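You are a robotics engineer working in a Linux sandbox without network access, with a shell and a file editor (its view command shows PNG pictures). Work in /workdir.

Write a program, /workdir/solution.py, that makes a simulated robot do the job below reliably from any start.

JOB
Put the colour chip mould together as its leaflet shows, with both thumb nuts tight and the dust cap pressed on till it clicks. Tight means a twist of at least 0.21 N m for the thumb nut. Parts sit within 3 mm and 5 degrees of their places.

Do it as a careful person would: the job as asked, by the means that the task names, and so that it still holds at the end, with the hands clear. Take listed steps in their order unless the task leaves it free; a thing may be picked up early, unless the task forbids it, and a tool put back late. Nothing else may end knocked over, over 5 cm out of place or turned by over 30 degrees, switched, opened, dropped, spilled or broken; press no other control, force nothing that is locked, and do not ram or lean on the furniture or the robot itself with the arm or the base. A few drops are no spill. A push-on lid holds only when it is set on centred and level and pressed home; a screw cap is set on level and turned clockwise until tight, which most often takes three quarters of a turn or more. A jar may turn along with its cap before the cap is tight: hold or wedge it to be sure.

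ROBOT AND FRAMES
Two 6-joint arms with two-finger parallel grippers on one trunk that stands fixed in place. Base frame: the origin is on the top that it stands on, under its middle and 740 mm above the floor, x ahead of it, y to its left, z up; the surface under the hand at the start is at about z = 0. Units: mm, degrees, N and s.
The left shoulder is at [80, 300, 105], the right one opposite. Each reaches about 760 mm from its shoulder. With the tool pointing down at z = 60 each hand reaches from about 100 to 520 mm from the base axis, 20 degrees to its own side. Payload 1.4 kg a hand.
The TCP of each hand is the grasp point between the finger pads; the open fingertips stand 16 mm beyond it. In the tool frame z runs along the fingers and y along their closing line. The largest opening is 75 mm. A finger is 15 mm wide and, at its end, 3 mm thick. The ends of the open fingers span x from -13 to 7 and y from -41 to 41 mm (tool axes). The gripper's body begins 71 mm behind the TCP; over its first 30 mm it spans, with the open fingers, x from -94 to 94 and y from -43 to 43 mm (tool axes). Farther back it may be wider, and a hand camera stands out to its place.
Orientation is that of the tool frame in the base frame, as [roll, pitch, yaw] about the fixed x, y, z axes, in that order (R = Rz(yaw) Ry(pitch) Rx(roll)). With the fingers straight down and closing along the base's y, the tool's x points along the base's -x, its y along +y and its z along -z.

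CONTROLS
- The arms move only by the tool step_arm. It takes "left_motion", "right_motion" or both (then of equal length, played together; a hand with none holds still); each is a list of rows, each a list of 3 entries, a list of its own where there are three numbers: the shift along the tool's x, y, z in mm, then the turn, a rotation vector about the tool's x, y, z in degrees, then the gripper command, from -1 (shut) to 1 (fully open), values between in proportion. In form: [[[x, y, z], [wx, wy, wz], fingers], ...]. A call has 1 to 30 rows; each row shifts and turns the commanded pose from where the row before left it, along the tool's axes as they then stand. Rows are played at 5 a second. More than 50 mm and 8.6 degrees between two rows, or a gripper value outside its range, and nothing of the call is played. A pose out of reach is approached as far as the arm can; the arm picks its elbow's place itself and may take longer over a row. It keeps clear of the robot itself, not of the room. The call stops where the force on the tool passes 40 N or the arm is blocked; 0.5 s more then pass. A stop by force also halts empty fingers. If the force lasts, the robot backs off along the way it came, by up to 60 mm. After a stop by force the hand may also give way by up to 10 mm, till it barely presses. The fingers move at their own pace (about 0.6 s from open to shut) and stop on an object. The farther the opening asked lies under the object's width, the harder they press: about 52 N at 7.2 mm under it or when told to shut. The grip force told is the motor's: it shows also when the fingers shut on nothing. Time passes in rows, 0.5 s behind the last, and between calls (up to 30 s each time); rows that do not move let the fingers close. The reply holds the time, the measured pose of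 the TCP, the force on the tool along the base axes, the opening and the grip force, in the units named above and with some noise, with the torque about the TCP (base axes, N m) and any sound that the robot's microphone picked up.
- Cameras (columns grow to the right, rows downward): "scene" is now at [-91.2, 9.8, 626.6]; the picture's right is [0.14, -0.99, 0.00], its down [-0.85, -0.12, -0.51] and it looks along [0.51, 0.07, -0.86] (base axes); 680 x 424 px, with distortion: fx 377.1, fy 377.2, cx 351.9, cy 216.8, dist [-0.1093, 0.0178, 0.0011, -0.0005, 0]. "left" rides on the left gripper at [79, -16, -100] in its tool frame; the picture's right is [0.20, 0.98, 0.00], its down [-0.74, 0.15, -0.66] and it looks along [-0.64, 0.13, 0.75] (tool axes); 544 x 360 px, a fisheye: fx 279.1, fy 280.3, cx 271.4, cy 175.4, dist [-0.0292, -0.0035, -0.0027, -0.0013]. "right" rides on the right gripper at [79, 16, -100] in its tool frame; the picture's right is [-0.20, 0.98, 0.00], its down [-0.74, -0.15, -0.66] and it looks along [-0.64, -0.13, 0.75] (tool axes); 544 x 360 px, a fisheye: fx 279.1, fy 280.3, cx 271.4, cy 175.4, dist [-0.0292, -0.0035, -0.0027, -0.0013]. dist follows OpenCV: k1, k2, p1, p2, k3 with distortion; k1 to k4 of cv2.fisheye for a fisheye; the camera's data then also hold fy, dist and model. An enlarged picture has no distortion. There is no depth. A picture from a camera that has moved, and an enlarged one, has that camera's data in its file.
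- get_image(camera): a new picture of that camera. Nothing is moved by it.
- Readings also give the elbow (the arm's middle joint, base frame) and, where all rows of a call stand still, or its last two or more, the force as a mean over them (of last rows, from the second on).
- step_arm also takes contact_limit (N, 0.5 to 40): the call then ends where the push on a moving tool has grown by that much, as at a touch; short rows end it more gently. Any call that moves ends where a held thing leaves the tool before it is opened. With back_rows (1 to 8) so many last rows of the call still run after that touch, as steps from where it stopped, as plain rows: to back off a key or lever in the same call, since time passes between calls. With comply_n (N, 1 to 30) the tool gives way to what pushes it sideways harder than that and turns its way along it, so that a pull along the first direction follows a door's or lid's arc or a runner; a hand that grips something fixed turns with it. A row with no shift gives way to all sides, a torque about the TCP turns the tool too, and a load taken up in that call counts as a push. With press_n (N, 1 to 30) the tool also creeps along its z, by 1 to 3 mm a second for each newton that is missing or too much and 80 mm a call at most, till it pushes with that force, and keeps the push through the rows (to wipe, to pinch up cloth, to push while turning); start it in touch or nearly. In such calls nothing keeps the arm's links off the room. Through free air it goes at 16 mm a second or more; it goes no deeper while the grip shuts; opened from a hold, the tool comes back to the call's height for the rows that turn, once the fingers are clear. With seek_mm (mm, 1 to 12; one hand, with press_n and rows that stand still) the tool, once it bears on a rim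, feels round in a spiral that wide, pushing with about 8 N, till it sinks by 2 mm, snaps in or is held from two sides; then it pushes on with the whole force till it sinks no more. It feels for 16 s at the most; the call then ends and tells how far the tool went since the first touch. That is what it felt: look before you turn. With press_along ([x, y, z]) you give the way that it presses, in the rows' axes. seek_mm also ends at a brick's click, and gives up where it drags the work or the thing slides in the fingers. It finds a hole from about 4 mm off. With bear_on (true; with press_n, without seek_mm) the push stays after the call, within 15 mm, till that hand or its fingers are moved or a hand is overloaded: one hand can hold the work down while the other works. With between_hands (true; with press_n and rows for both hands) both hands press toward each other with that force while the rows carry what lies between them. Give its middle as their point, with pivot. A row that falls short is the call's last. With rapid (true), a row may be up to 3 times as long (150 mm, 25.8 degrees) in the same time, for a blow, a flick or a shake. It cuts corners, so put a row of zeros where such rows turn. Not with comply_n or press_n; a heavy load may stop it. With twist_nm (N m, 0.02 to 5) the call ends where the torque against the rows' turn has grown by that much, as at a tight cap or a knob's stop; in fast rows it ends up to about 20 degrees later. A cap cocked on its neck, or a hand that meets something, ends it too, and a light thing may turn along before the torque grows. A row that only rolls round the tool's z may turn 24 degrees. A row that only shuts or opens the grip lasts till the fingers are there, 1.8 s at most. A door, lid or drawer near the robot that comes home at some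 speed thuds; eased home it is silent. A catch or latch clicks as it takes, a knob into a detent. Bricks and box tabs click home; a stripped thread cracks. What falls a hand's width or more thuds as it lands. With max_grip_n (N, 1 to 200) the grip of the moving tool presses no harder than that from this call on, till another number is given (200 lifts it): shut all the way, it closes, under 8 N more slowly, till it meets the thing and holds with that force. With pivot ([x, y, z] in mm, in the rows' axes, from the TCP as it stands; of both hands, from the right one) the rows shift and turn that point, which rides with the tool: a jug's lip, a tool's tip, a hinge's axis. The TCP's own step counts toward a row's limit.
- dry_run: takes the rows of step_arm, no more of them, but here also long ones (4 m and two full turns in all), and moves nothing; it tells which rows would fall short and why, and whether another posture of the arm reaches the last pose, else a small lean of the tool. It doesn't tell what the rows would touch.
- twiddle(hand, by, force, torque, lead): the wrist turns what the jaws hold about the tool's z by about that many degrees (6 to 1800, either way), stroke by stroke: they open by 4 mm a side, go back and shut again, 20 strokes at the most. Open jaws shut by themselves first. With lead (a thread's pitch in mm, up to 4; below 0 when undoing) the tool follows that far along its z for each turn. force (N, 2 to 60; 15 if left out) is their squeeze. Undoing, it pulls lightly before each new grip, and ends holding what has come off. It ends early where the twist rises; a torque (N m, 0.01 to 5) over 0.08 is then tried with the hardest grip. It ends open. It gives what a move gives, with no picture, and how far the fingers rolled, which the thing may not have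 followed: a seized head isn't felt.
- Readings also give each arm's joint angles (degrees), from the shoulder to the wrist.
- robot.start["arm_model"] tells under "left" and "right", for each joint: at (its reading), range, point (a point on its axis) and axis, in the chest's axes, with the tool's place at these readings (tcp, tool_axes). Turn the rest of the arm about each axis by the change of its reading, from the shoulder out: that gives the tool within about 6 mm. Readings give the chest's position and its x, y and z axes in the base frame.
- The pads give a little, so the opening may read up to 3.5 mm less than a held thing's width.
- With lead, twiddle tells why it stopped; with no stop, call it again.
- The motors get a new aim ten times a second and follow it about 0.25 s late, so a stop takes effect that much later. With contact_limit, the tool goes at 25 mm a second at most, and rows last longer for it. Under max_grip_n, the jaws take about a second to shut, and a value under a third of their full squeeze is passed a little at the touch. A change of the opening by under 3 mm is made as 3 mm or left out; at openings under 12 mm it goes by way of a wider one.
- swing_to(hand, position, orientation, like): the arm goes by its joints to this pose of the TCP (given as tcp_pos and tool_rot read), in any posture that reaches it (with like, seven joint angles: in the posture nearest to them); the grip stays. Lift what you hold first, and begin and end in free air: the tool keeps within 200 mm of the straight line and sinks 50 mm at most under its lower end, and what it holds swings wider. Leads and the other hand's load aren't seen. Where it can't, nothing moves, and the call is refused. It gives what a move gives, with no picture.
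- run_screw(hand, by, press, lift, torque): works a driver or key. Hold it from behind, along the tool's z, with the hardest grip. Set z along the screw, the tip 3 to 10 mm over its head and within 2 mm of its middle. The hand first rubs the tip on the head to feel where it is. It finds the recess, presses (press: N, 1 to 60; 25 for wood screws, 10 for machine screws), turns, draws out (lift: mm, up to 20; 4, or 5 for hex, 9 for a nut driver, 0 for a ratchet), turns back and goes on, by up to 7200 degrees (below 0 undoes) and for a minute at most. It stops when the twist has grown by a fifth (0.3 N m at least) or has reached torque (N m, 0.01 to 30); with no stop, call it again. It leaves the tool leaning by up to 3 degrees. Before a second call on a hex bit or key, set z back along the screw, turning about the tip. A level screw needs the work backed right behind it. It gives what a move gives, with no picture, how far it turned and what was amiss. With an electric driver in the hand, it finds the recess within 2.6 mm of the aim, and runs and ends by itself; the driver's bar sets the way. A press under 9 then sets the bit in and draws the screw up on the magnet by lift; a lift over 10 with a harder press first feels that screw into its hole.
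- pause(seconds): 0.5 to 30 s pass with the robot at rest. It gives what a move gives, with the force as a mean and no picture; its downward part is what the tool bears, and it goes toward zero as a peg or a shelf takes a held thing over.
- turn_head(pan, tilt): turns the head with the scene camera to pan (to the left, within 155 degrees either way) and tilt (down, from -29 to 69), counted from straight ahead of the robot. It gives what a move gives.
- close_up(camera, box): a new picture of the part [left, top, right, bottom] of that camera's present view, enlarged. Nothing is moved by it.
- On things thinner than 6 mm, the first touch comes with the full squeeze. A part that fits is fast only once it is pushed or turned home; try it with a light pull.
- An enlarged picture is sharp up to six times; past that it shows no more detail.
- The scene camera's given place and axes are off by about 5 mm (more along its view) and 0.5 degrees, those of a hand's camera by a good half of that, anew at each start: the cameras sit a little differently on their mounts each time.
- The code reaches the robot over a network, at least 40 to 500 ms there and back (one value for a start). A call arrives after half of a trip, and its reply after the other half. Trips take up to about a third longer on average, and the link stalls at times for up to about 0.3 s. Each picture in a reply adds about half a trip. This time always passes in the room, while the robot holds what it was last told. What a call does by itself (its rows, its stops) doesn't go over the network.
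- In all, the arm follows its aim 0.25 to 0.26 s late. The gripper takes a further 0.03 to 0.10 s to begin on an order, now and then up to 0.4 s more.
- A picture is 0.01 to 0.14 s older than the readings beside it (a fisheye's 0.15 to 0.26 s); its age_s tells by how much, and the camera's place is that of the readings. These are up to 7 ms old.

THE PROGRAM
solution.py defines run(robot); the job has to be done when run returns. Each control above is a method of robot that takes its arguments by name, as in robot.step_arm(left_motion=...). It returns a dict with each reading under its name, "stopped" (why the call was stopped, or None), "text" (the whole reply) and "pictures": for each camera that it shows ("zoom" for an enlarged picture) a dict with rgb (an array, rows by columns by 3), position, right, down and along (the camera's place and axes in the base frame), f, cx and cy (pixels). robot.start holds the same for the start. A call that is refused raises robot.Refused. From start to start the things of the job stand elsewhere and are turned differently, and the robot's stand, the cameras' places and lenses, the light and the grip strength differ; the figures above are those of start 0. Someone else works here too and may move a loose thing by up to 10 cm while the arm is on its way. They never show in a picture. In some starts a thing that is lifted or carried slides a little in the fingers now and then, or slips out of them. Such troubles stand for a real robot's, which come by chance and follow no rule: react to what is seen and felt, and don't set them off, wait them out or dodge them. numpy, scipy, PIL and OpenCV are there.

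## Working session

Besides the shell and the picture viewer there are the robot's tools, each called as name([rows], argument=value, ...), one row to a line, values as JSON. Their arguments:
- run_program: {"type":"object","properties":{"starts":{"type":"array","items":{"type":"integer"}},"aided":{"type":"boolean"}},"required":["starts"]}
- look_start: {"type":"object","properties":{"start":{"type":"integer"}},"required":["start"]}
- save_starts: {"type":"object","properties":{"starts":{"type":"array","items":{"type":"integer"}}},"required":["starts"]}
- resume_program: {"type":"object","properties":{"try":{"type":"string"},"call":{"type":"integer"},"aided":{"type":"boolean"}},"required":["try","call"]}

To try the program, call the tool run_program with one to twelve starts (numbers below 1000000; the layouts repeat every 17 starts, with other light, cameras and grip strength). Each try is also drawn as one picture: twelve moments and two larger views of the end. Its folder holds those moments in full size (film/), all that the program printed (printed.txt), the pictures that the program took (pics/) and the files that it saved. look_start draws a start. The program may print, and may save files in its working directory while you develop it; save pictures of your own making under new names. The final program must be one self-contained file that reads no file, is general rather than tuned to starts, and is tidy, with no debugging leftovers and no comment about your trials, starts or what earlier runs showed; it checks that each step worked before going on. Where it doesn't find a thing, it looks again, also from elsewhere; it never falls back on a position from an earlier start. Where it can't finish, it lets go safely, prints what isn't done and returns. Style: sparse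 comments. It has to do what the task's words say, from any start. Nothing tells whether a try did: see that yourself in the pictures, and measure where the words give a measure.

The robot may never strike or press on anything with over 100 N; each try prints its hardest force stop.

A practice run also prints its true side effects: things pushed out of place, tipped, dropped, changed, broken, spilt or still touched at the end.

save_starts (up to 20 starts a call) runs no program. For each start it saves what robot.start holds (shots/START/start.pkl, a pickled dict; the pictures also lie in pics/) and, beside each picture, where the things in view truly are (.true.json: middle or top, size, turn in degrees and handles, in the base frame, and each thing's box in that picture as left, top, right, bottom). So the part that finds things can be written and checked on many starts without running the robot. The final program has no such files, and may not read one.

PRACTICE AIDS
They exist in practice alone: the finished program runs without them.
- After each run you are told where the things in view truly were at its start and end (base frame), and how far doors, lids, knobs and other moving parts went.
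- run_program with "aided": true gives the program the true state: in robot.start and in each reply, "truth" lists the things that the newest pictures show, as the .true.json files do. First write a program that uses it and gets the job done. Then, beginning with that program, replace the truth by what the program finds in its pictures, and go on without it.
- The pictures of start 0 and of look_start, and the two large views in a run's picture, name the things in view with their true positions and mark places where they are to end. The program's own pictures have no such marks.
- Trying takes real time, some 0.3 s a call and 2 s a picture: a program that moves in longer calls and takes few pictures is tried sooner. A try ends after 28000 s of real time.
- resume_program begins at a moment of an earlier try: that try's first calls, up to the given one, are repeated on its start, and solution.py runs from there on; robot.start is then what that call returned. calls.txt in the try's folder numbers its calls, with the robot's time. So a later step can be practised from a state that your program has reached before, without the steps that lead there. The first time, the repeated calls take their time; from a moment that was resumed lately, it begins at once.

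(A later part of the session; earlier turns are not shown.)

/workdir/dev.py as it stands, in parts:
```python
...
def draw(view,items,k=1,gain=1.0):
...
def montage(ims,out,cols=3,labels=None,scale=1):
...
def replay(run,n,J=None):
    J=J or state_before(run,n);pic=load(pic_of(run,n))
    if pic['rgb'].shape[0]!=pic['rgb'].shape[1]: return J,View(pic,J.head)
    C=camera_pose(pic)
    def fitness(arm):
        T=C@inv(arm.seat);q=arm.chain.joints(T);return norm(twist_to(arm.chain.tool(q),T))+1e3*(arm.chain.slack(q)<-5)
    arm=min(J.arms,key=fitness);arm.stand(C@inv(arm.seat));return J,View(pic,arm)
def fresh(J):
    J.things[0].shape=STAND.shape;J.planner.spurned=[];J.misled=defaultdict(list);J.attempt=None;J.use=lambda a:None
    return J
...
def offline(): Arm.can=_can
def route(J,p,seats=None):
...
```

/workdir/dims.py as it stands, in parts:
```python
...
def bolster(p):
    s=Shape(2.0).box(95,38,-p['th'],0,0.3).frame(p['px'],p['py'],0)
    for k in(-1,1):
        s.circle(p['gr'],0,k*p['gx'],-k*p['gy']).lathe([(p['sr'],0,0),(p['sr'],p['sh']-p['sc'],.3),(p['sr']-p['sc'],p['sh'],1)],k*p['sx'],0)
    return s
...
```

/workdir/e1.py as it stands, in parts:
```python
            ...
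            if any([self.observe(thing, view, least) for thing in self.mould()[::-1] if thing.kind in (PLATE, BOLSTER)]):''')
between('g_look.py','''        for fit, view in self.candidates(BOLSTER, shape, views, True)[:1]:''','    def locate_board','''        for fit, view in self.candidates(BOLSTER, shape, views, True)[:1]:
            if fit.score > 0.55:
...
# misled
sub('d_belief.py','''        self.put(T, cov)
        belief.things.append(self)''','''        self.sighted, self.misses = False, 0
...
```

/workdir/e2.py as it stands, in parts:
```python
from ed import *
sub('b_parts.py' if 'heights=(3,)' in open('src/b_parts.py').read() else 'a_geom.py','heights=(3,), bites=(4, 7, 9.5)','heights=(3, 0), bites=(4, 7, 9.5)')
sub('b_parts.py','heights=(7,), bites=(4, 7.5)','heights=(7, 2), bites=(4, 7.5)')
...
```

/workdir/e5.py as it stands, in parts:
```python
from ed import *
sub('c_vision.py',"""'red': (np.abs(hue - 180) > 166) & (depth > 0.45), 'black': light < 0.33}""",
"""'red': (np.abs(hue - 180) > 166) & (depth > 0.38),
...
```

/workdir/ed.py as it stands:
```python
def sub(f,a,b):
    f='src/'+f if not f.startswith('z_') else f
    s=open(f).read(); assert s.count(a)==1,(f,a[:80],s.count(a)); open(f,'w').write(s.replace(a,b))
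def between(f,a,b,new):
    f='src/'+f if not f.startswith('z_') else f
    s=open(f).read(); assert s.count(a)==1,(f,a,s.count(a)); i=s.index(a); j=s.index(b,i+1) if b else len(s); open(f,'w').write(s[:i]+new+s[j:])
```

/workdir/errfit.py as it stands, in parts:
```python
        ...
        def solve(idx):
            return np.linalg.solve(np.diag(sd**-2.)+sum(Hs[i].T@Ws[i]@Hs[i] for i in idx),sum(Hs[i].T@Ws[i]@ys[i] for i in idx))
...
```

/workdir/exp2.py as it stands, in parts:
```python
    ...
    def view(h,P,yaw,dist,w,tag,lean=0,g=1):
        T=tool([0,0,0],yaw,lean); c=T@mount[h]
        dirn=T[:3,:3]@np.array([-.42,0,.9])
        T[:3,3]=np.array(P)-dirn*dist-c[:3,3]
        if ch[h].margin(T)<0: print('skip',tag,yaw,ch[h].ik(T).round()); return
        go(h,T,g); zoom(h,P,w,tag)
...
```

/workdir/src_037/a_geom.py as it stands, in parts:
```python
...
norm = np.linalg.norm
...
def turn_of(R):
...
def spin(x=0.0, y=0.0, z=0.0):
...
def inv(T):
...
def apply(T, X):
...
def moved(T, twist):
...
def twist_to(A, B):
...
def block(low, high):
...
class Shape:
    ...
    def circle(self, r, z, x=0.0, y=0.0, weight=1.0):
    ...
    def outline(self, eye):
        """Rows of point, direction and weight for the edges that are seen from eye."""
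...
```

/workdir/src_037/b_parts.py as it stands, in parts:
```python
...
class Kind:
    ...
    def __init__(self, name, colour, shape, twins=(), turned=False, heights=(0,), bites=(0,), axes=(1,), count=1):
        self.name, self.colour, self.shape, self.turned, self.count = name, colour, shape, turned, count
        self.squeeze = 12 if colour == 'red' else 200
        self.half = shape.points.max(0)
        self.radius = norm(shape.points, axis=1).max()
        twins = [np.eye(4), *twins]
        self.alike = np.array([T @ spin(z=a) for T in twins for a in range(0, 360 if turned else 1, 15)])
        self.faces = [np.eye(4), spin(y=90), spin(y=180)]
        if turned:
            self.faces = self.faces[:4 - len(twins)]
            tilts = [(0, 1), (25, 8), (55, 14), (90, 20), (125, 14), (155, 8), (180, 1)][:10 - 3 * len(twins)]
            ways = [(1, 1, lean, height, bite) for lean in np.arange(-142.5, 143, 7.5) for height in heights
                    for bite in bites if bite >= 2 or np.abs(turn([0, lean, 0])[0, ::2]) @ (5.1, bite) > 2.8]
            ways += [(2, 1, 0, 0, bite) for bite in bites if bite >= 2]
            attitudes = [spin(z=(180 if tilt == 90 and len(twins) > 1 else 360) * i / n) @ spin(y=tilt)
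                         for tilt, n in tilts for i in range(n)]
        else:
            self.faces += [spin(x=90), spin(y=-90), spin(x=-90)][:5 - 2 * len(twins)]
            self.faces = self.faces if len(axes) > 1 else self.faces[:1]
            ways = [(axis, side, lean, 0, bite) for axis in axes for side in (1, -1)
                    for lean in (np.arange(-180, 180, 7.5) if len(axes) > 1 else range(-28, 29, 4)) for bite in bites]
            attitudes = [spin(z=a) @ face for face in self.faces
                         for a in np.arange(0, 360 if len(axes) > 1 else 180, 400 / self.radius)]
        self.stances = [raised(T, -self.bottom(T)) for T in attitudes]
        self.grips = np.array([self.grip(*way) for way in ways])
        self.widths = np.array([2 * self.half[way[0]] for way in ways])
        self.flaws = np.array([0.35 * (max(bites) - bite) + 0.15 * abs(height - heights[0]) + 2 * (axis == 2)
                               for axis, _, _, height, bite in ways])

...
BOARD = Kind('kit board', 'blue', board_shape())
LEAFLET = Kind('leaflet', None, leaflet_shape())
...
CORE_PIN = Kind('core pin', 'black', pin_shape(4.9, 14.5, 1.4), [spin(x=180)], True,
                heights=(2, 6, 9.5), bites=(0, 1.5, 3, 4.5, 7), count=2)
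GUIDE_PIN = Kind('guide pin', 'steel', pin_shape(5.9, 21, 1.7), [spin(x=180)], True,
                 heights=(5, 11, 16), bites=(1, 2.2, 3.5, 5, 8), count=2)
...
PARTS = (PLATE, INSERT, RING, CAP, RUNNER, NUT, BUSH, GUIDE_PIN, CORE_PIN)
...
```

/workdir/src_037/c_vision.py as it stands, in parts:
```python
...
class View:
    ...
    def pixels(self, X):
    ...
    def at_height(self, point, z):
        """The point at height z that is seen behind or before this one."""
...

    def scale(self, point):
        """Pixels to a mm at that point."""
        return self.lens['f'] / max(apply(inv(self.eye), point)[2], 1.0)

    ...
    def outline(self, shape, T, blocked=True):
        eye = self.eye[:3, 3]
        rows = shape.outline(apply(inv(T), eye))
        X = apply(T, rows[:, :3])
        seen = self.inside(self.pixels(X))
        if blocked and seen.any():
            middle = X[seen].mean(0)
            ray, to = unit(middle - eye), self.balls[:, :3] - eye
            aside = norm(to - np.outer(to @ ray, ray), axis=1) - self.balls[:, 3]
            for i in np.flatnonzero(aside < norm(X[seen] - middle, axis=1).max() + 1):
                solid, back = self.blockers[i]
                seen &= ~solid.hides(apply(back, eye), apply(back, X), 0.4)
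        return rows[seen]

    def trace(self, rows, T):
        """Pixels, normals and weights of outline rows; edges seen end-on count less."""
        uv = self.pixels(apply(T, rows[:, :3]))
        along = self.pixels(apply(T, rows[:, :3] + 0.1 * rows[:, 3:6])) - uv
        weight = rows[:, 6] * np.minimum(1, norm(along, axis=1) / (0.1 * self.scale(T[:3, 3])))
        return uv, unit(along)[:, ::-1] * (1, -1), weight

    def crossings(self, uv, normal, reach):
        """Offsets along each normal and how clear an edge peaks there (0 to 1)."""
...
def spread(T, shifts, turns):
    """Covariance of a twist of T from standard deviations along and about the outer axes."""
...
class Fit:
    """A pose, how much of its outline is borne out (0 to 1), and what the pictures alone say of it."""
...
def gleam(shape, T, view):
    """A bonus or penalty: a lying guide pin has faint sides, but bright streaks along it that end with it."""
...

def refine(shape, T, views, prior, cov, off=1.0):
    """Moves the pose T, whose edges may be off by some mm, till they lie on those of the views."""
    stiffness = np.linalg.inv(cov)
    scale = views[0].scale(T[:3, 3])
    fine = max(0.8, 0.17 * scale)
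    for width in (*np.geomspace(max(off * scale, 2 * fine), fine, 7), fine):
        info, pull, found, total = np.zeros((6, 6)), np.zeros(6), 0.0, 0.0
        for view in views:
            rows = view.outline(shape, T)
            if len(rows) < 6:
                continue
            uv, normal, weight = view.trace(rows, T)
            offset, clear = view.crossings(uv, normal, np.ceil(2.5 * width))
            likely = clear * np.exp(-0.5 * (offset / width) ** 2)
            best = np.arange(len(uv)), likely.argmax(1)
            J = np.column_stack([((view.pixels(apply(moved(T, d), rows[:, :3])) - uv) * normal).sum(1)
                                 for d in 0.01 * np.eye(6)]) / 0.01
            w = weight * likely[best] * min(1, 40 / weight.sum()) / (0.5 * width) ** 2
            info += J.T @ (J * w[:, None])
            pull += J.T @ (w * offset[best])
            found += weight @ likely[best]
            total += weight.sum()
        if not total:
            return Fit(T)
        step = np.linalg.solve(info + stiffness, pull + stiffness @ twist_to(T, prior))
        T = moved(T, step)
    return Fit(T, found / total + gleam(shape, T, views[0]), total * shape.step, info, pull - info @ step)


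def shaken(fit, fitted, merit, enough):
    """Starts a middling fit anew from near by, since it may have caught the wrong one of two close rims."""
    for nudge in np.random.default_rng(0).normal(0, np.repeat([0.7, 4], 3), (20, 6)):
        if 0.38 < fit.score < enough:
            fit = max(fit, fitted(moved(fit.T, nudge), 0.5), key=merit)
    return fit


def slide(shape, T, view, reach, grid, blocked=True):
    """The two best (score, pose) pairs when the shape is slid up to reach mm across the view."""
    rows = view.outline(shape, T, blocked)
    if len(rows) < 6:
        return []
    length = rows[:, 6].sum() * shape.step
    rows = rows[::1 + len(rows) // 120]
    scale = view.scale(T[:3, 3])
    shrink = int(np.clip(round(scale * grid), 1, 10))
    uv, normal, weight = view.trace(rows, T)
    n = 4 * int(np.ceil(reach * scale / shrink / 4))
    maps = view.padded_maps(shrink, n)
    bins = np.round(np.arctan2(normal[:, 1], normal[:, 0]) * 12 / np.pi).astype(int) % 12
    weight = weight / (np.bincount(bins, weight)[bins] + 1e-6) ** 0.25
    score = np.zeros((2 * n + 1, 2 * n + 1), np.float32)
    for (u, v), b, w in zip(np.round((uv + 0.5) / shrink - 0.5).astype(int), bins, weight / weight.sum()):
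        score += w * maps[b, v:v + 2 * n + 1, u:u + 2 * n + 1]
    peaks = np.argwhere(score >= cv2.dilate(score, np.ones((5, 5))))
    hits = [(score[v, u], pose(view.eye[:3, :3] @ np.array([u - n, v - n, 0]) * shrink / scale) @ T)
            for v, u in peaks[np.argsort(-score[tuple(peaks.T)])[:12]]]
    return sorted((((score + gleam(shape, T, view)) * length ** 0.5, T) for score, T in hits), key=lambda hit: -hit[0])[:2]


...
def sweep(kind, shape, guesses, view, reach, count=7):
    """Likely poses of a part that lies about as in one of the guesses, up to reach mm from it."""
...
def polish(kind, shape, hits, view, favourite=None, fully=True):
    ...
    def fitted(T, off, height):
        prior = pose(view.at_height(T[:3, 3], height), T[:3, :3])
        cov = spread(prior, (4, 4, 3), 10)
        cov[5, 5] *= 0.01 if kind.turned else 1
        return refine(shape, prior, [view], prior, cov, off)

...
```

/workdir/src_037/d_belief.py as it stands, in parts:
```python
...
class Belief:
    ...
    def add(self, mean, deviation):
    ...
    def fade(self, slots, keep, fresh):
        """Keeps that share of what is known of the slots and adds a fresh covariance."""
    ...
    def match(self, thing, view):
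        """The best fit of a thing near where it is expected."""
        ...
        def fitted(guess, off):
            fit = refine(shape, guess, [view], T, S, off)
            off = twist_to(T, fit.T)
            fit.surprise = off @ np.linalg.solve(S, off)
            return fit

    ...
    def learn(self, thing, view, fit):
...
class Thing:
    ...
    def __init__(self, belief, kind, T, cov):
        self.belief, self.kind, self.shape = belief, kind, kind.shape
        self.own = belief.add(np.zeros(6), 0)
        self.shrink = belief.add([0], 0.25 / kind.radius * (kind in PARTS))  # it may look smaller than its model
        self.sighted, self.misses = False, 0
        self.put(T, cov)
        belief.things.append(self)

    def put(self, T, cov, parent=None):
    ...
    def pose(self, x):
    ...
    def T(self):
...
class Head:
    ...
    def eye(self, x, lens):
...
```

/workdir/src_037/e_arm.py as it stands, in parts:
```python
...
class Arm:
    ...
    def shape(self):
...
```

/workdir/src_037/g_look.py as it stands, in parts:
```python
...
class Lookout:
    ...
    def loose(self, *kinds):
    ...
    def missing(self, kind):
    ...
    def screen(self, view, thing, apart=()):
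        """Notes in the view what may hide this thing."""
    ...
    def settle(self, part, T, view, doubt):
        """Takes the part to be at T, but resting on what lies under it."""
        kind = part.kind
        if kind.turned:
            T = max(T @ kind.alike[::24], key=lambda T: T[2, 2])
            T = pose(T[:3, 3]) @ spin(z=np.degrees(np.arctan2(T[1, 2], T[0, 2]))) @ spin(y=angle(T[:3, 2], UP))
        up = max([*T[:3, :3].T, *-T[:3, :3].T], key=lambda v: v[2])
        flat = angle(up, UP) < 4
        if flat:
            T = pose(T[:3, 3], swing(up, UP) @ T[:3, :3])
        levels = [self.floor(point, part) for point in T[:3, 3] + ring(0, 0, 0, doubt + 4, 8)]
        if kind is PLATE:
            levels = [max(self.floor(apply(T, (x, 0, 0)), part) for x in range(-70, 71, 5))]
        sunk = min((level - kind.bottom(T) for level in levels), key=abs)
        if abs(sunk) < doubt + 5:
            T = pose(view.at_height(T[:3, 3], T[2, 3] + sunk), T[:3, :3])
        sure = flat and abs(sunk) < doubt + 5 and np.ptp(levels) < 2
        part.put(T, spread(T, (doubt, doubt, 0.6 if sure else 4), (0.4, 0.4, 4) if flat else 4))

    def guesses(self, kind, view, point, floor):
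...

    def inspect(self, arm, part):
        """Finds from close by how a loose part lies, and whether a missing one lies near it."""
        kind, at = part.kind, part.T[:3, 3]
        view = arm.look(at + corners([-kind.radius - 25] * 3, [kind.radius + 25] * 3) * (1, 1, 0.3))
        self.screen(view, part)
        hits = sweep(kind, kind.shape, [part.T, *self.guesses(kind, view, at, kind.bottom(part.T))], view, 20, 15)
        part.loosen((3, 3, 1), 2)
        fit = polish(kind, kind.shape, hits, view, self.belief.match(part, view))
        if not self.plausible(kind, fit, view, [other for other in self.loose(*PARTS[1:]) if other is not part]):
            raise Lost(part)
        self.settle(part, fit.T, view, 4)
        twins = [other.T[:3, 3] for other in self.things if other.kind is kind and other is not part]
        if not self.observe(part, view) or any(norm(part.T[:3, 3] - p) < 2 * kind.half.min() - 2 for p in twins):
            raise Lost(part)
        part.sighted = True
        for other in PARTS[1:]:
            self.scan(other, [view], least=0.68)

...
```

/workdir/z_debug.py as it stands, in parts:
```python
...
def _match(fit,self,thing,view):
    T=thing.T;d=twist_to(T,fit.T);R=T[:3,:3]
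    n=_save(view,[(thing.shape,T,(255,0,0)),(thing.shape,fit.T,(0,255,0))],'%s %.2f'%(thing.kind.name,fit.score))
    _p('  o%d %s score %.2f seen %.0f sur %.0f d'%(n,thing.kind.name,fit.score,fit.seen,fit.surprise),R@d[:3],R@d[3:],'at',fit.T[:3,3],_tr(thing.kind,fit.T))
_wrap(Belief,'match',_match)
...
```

```bash
cd /workdir && cat > t24.py <<'EOF'
from dev import *
offline();ims=[]
for run,n in (('039_start156',99),('039_start156',109),('039_start167',130),('039_start167',136),('039_start165',87),('039_start163',1)):
    if n==1:
        n=int([re.search(r'o(\d+)',l)[1] for l in open('runs/%s/log.txt'%run) if 'polish guide pin' in l and '487 268' in l][0])
    J,v=replay(run,n);L=J.things[2]
    print(run,n,'board',J.board.T[:3,3],turn_of(J.board.T[:3,:3]),'leaflet',L.T[:3,3],turn_of(L.T[:3,:3]),'bolster',J.bolster.T[:3,3])
    v.block([]);items=[(t.shape,t.T,(255,0,0)) for t in (J.board,L)]
    im=draw(v,items)
    for t in (J.board,L):
        J.screen(v,t);f=J.belief.match(t,v);print('   ',t.kind.name,'%.2f seen %.0f sur %.0f'%(f.score,f.seen,f.surprise),twist_to(t.T,f.T))
        rows=v.outline(t.shape,f.T)
        for u,w in v.pixels(apply(f.T,rows[:,:3])) if len(rows) else (): cv2.circle(im,(int(u),int(w)),2,(0,255,0),-1)
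        rows=v.outline(t.shape,t.T)
        for u,w in v.pixels(apply(t.T,rows[:,:3])) if len(rows) else (): cv2.circle(im,(int(u),int(w)),2,(255,0,0),-1)
    ims.append(im)
montage(ims,'v/a.png',3,scale=.8)
EOF
python3 t24.py
```

```text
039_start156 99 board [320.36  18.67   0.  ] [0.   0.   0.37] leaflet [504.76  16.58   2.  ] [0.   0.   0.67] bolster [150.6  132.78  29.01]
    kit board 0.75 seen 1 sur 0 [ 0.23  0.17  0.17  0.02 -0.03  0.  ]
    leaflet 0.86 seen 241 sur 12 [-11.06  -8.69  -9.44  -0.71   1.2   -0.  ]
039_start156 109 board [320.36  18.67   0.  ] [0.   0.   0.37] leaflet [504.76  16.58   2.  ] [0.   0.   0.67] bolster [150.6  132.78  29.01]
    kit board 0.78 seen 166 sur 20 [-10.81 -15.82  -5.23  -0.78   0.32   0.34]
    leaflet 0.66 seen 230 sur 14 [ 9.14  3.56  2.13 -0.13 -0.81  0.6 ]
039_start167 130 board [315.08  11.88   0.  ] [ 0.    0.   -0.27] leaflet [492.78  59.71   2.  ] [ 0.    0.   -0.31] bolster [244.63  12.75  29.87]
    kit board 0.99 seen 59 sur 4 [-2.98  0.47 -1.77  0.23  0.56 -0.05]
    leaflet 0.91 seen 375 sur 3 [ 1.02 -0.72  1.94 -0.26 -0.43 -0.3 ]
039_start167 136 board [315.08  11.88   0.  ] [ 0.    0.   -0.27] leaflet [492.78  59.71   2.  ] [ 0.    0.   -0.31] bolster [244.63  12.75  29.87]
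    kit board 0.96 seen 136 sur 7 [-0.55 -0.16 -2.26  0.02  0.66  0.1 ]
    leaflet 0.94 seen 357 sur 3 [ 2.84 -0.5   1.82 -0.23 -0.39  0.05]
039_start165 87 board [320.86  15.78   0.  ] [ 0.    0.   -0.08] leaflet [495.51  11.68   2.  ] [0.   0.   0.29] bolster [249.13  15.82  30.05]
    kit board 0.83 seen 1 sur 0 [-0.06  0.01 -0.02  0.    0.01  0.  ]
    leaflet 0.69 seen 90 sur 7 [-5.62  1.32 -4.18  0.39  0.6  -0.05]
039_start163 119 board [317.79  30.51   0.  ] [ 0.   0.  -0.3] leaflet [494.07  18.75   2.  ] [ 0.    0.   -0.19] bolster [246.29  29.8   29.73]
    kit board 0.93 seen 2 sur 0 [-0.08  0.01 -0.03  0.    0.01  0.01]
    leaflet 0.61 seen 72 sur 2 [ 0.18 -2.94  0.28 -0.1   0.01 -0.24]
```

View /workdir/v/a.png

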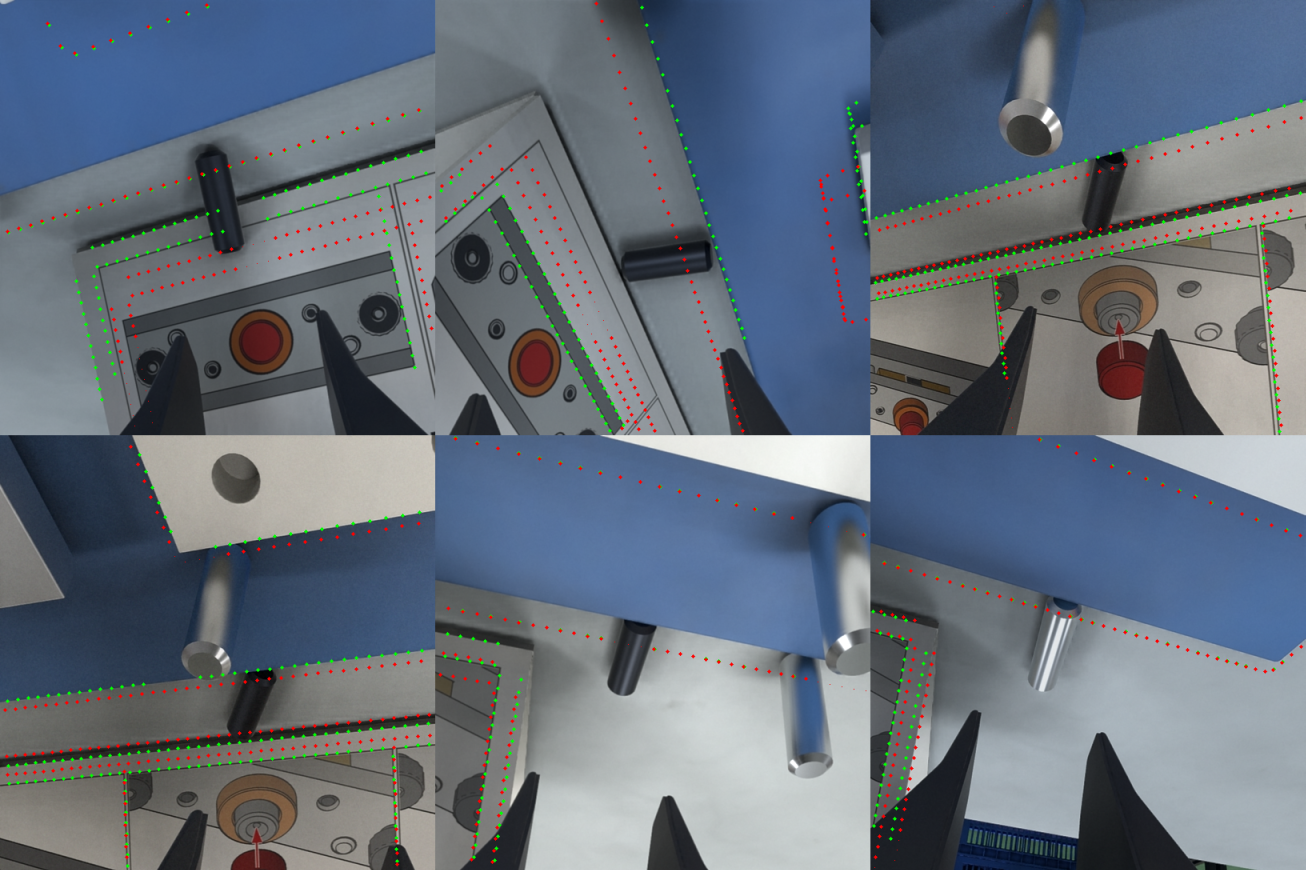

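```bash
cd /workdir && grep -n "refine(\|views\[0\]\|\.trace(rows" src/*.py z_*.py | grep -v z_state | cut -c1-140; python3 - <<'EOF'
from ed import *
between('c_vision.py','def refine(shape, T, views','def shaken(','''def refine(shape, T, view, prior, cov, off=1.0):
    """Moves the pose T, whose edges may be off by some mm, till they lie on those of the view."""
    stiffness, rows = np.linalg.inv(cov), view.outline(shape, T)
    if len(rows) < 6:
        return Fit(T)
    scale = view.scale(apply(T, rows[:, :3]))
    fine = max(0.8, 0.17 * scale)
    for width in (*np.geomspace(max(off * scale, 2 * fine), fine, 7), fine):
        rows = view.outline(shape, T)
        if len(rows) < 6:
            return Fit(T)
        uv, normal, weight = view.trace(rows, T)
        offset, clear = view.crossings(uv, normal, np.ceil(2.5 * width))
        likely = clear * np.exp(-0.5 * (offset / width) ** 2)
        best = np.arange(len(uv)), likely.argmax(1)
        J = np.column_stack([((view.pixels(apply(moved(T, d), rows[:, :3])) - uv) * normal).sum(1)
                             for d in 0.01 * np.eye(6)]) / 0.01
        w = weight * likely[best] * min(1, 40 / weight.sum()) / (0.5 * width) ** 2
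        info, pull = J.T @ (J * w[:, None]), J.T @ (w * offset[best])
        step = np.linalg.solve(info + stiffness, pull + stiffness @ twist_to(T, prior))
        T = moved(T, step)
    score = np.average(likely[best], weights=weight) + gleam(shape, T, view)
    return Fit(T, score, weight.sum() * shape.step, info, pull - info @ step)


''')
sub('c_vision.py','''    def scale(self, point):
        """Pixels to a mm at that point."""
        return self.lens['f'] / max(apply(inv(self.eye), point)[2], 1.0)''','''    def scale(self, points):
        """Pixels to a mm at a point, or amid several."""
        return self.lens['f'] / max(apply(inv(self.eye), points)[..., 2].mean(), 1.0)''')
sub('c_vision.py','''        uv = self.pixels(apply(T, rows[:, :3]))
        along = self.pixels(apply(T, rows[:, :3] + 0.1 * rows[:, 3:6])) - uv
        weight = rows[:, 6] * np.minimum(1, norm(along, axis=1) / (0.1 * self.scale(T[:3, 3])))''','''        X = apply(T, rows[:, :3])
        uv = self.pixels(X)
        along = self.pixels(apply(T, rows[:, :3] + 0.1 * rows[:, 3:6])) - uv
        weight = rows[:, 6] * np.minimum(1, norm(along, axis=1) / (0.1 * self.scale(X)))''')
sub('c_vision.py','''    scale = view.scale(T[:3, 3])
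    shrink =''','''    scale = view.scale(apply(T, rows[:, :3]))
    shrink =''')
sub('c_vision.py','refine(shape, prior, [view], prior, cov, off)','refine(shape, prior, view, prior, cov, off)')
sub('d_belief.py','refine(shape, guess, [view], T, S, off)','refine(shape, guess, view, T, S, off)')
sub('d_belief.py','''        self.shrink = belief.add([0], 0.25 / kind.radius * (kind in PARTS))  # it may look smaller than its model
''','''        self.shrink = belief.add([0], kind.pallor)
''')
sub('b_parts.py','''        twins = [np.eye(4), *twins]
''','''        self.pallor = 0.25 / self.radius * (len(bites) > 1)   # how much smaller than its model it may look
        twins = [np.eye(4), *twins]
''')
sub('g_look.py','''        if abs(sunk) < doubt + 5:
            T = pose(view.at_height(T[:3, 3], T[2, 3] + sunk), T[:3, :3])
        sure = flat and abs(sunk) < doubt + 5 and np.ptp(levels) < 2
        part.put(T, spread(T, (doubt, doubt, 0.6 if sure else 4), (0.4, 0.4, 4) if flat else 4))
''','''        rests = sunk > -doubt - 5
        if rests:
            T = pose(view.at_height(T[:3, 3], T[2, 3] + sunk), T[:3, :3])
        upward = (0.6 if flat else 1.2) if rests and np.ptp(levels) < 2 else 4
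        part.put(T, spread(T, (doubt, doubt, upward), (0.4, 0.4, 4) if flat else 4))
        self.belief.fade(part.shrink, 0, kind.pallor ** 2)
''')
sub('g_look.py','''    def inspect(self, arm, part):''','''    def align_board(self, view):
        """Shifts the board and the leaflet to where a hand's camera sees the board's edges."""
        board, before = self.board, self.board.T
        board.put(before, spread(before, (6, 6, 0), 0))
        self.screen(view, board)
        fit = self.belief.match(board, view)
        if fit.score > 0.65 and fit.seen > 40 and fit.surprise < 20:
            self.belief.learn(board, view, fit)
            for leaflet in self.loose(LEAFLET):
                leaflet.put(board.T @ inv(before) @ leaflet.T, 0)

    def inspect(self, arm, part):''')
sub('g_look.py','''        self.screen(view, part)
        hits = sweep(''','''        if np.abs(np.abs(apply(inv(self.board.T), at)) - BOARD.half)[:2].min() < kind.radius + 20:
            self.align_board(view)
        self.screen(view, part)
        hits = sweep(''')
EOF
cat > t25.py <<'EOF'
from dev import *
import time
offline();ims=[]
class A:
    def __init__(s,v): s.v=v
    def look(s,p): return s.v
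for run,n,at in (('039_start156',99,(493,-135,10)),('039_start156',109,(487,-132,4)),('039_start156',106,(487,-132,4)),('039_start156',115,(487,-132,4)),('039_start167',130,(478,113,5)),('039_start167',136,(478,113,5)),('039_start165',87,(486,254,5)),('039_start163',119,(491,269,6))):
    J,v=replay(run,n);fresh(J);kind=GUIDE_PIN if n==119 else CORE_PIN
    for t in list(J.loose(kind)):
        if norm(t.T[:3,3]-at)<40 or J.missing(kind)==0: J.things.remove(t)
    p=J.add(kind,pose(at)@spin(y=90),3,5);J.scan=lambda *a,**k:None
    b=J.board.T;t0=time.time();z=v.eye[:3,3]
    try: J.inspect(A(v),p)
    except Lost as e: print('LOST')
    print(run,n,'board moved',(J.board.T-b)[:3,3],'eye moved',v.eye[:3,3]-z,'shrink %.3f'%J.belief.x[p.shrink][0],'%.1fs'%(time.time()-t0))
    route(J,p)
    J.screen(v,p);im=draw(v,[(p.shape,p.T)]);v.block([])
    for t in J.loose(BOARD,LEAFLET):
        rows=v.outline(t.shape,t.T)
        for u,w in v.pixels(apply(t.T,rows[:,:3])) if len(rows) else (): cv2.circle(im,(int(u),int(w)),2,(255,0,0),-1)
    ims.append(im)
montage(ims,'v/a.png',4,scale=.75)
EOF
python3 t25.py 2>&1 | cut -c1-200
```

```text
src/c_vision.py:194:def refine(shape, T, views, prior, cov, off=1.0):
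src/c_vision.py:197:    scale = views[0].scale(T[:3, 3])
src/c_vision.py:205:            uv, normal, weight = view.trace(rows, T)
src/c_vision.py:220:    return Fit(T, found / total + gleam(shape, T, views[0]), total * shape.step, info, pull - info @ step)
src/c_vision.py:240:    uv, normal, weight = view.trace(rows, T)
src/c_vision.py:272:        return refine(shape, prior, [view], prior, cov, off)
src/d_belief.py:50:            fit = refine(shape, guess, [view], T, S, off)
z_debug.py:139:    if views and isinstance(views[0].camera,Head): _p('scan',kind.name,len(views),[p.T[:3,3].round().tolist() for p in s.loos
039_start156 99 board moved [-7.9  -0.05  0.  ] eye moved [2.   1.4  2.96] shrink 0.003 1.4s
core pin [ 486.65 -139.21    8.84] [ 0.83 -0.08  0.55] 7.0s asked 1
    right cost 73.8 own 0.0 [ 482. -139.   21.] z [ 0.43 -0.05 -0.9 ] x [-0.9   0.09 -0.44] [ 24.  29.  93.  34. 103.  26.] -> [206. -40.  26.] [ 0.07 -0.11 -0.99] [-0.5   0.87  0.  ] None [22, 22]
039_start156 109 board moved [-5.07 -9.88  0.  ] eye moved [0.72 4.06 3.96] shrink 0.014 0.9s
core pin [ 482.43 -134.88    4.81] [ 0.99 -0.14  0.01] 7.2s asked 1
    right cost 74.8 own 0.0 [ 478. -134.   18.] z [ 0.39 -0.06 -0.92] x [-0.91  0.13 -0.39] [ 24.  31.  91.  37. 102.  29.] -> [213. -56.  26.] [-0.19  0.33 -0.92] [-0.5   0.87  0.  ] None [22, 22]
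039_start156 106 board moved [-7.23 -4.32  0.  ] eye moved [1.86 2.69 2.17] shrink 0.036 0.8s
core pin [ 480.49 -134.46    4.66] [ 0.99 -0.14  0.01] 6.8s asked 1
    right cost 73.6 own 0.0 [ 476. -134.   18.] z [ 0.39 -0.06 -0.92] x [-0.91  0.13 -0.4 ] [ 24.  30.  91.  37. 102.  29.] -> [211. -50.  26.] [-0.19  0.33 -0.92] [-0.5   0.87  0.  ] None [22, 22]
039_start156 115 board moved [-7.31 -1.45  0.  ] eye moved [2.38 3.47 3.65] shrink 0.030 0.8s
core pin [ 480.75 -131.76    4.7 ] [ 0.99 -0.14  0.01] 6.4s asked 1
    right cost 73.7 own 0.0 [ 476. -131.   18.] z [ 0.39 -0.05 -0.92] x [-0.91  0.13 -0.39] [ 24.  30.  91.  37. 103.  29.] -> [211. -47.  26.] [-0.19  0.33 -0.92] [-0.5   0.87  0.  ] None [22, 22]
039_start167 130 board moved [-3.9   0.02  0.  ] eye moved [-0.05  0.27  1.11] shrink 0.024 0.7s
core pin [476.89 113.68   4.66] [ 0.83 -0.55  0.01] 0.9s asked 0
039_start167 136 board moved [0.12 0.17 0.  ] eye moved [-0.14  0.08  1.99] shrink 0.008 1.1s
core pin [481.12 113.76   4.84] [-0.84  0.55 -0.02] 1.9s asked 0
    left cost 78.4 own 0.0 [474. 119.  18.] z [ 0.33 -0.22 -0.92] x [-0.77  0.5  -0.4 ] [ 22.  31.  90.  36.  83. -13.] -> [331. 170.  26.] [ 0.   -0.38 -0.92] [0. 1. 0.] None [14, 22]
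039_start165 87 board moved [-2.58  0.    0.  ] eye moved [ 1.02 -0.28  3.01] shrink 0.008 0.7s
core pin [484.39 255.56   4.8 ] [ 1.   -0.01  0.01] 1.8s asked 0
    left cost 69.1 own 0.0 [480. 256.  18.] z [ 0.4  -0.   -0.92] x [-0.92  0.01 -0.4 ] [  7.  22. 104.  27.  92.   7.] -> [333. 170.  26.] [ 0.   -0.38 -0.92] [0. 1. 0.] None [22, 22]
039_start163 119 board moved [-1.64 -0.01  0.  ] eye moved [ 0.93 -0.27  1.5 ] shrink -0.017 1.1s
guide pin [490.03 270.01   6.29] [ 1.    0.09 -0.  ] 1.4s asked 0
    left cost 65.1 own 0.0 [478. 269.  20.] z [ 0.38  0.03 -0.93] x [-0.92 -0.08 -0.38] [  5.  23. 102.  31.  94.  10.] -> [332. 192.  27.] [ 0.   -0.38 -0.92] [0. 1. 0.] None [24, 24]
```

View /workdir/v/a.png

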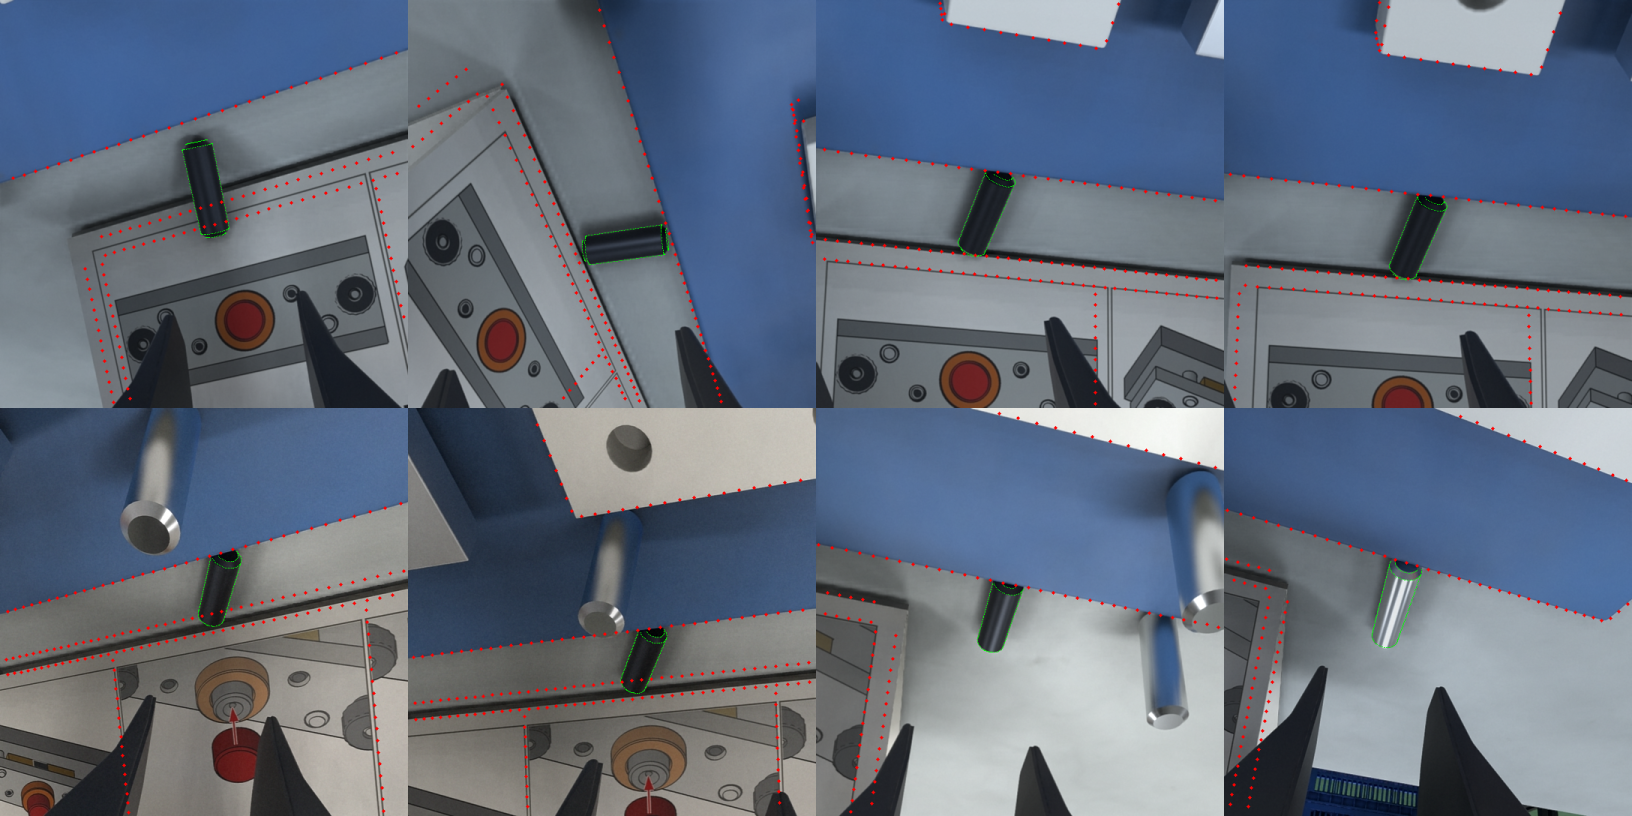

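```bash
cd /workdir && ls && wc -l src/*.py && cat build.sh && cat t25.py
```

```text
__pycache__
an4.py
build.sh
bushlog.py
cal.pkl
cal.py
dev.py
dims.py
e1.py
e2.py
e3.py
e4.py
e5.py
e6.py
e7.py
ed.py
errfit.py
exp1.py
exp2.py
exp3.py
exp4.py
fing.py
fits.pkl
kin.py
lg.sh
mkstate.py
mont.py
mounts.pkl
pics
rect.py
runs
shots
show.py
solution.py
src
src_030
src_035
src_036
src_037
start0
t.py
t1.py
t10.py
t11.py
t12.py
t13.py
t14.py
t15.py
t16.py
t17.py
t18.py
t19.py
t2.py
t20.py
t21.py
t22.py
t23.py
t24.py
t25.py
t3.py
t4.py
t5.py
t6.py
t7.py
t8.py
t9.py
tscan.py
tsurvey.py
v
z_debug.py
z_exp.py
z_state.py
z_truth.py
   212 src/a_geom.py
   170 src/b_parts.py
   281 src/c_vision.py
   134 src/d_belief.py
   219 src/e_arm.py
   181 src/f_plan.py
   292 src/g_look.py
   336 src/h_job.py
   101 src/h_znuts.py
   239 src/i_job.py
  2165 total
#!/bin/bash
# usage: build.sh [extra dev files]
cd /workdir; cat src/*.py "$@" > solution.py; python3 -m py_compile solution.py
from dev import *
import time
offline();ims=[]
class A:
    def __init__(s,v): s.v=v
    def look(s,p): return s.v
for run,n,at in (('039_start156',99,(493,-135,10)),('039_start156',109,(487,-132,4)),('039_start156',106,(487,-132,4)),('039_start156',115,(487,-132,4)),('039_start167',130,(478,113,5)),('039_start167',136,(478,113,5)),('039_start165',87,(486,254,5)),('039_start163',119,(491,269,6))):
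    J,v=replay(run,n);fresh(J);kind=GUIDE_PIN if n==119 else CORE_PIN
    for t in list(J.loose(kind)):
        if norm(t.T[:3,3]-at)<40 or J.missing(kind)==0: J.things.remove(t)
    p=J.add(kind,pose(at)@spin(y=90),3,5);J.scan=lambda *a,**k:None
    b=J.board.T;t0=time.time();z=v.eye[:3,3]
    try: J.inspect(A(v),p)
    except Lost as e: print('LOST')
    print(run,n,'board moved',(J.board.T-b)[:3,3],'eye moved',v.eye[:3,3]-z,'shrink %.3f'%J.belief.x[p.shrink][0],'%.1fs'%(time.time()-t0))
    route(J,p)
    J.screen(v,p);im=draw(v,[(p.shape,p.T)]);v.block([])
    for t in J.loose(BOARD,LEAFLET):
        rows=v.outline(t.shape,t.T)
        for u,w in v.pixels(apply(t.T,rows[:,:3])) if len(rows) else (): cv2.circle(im,(int(u),int(w)),2,(255,0,0),-1)
    ims.append(im)
montage(ims,'v/a.png',4,scale=.75)
```

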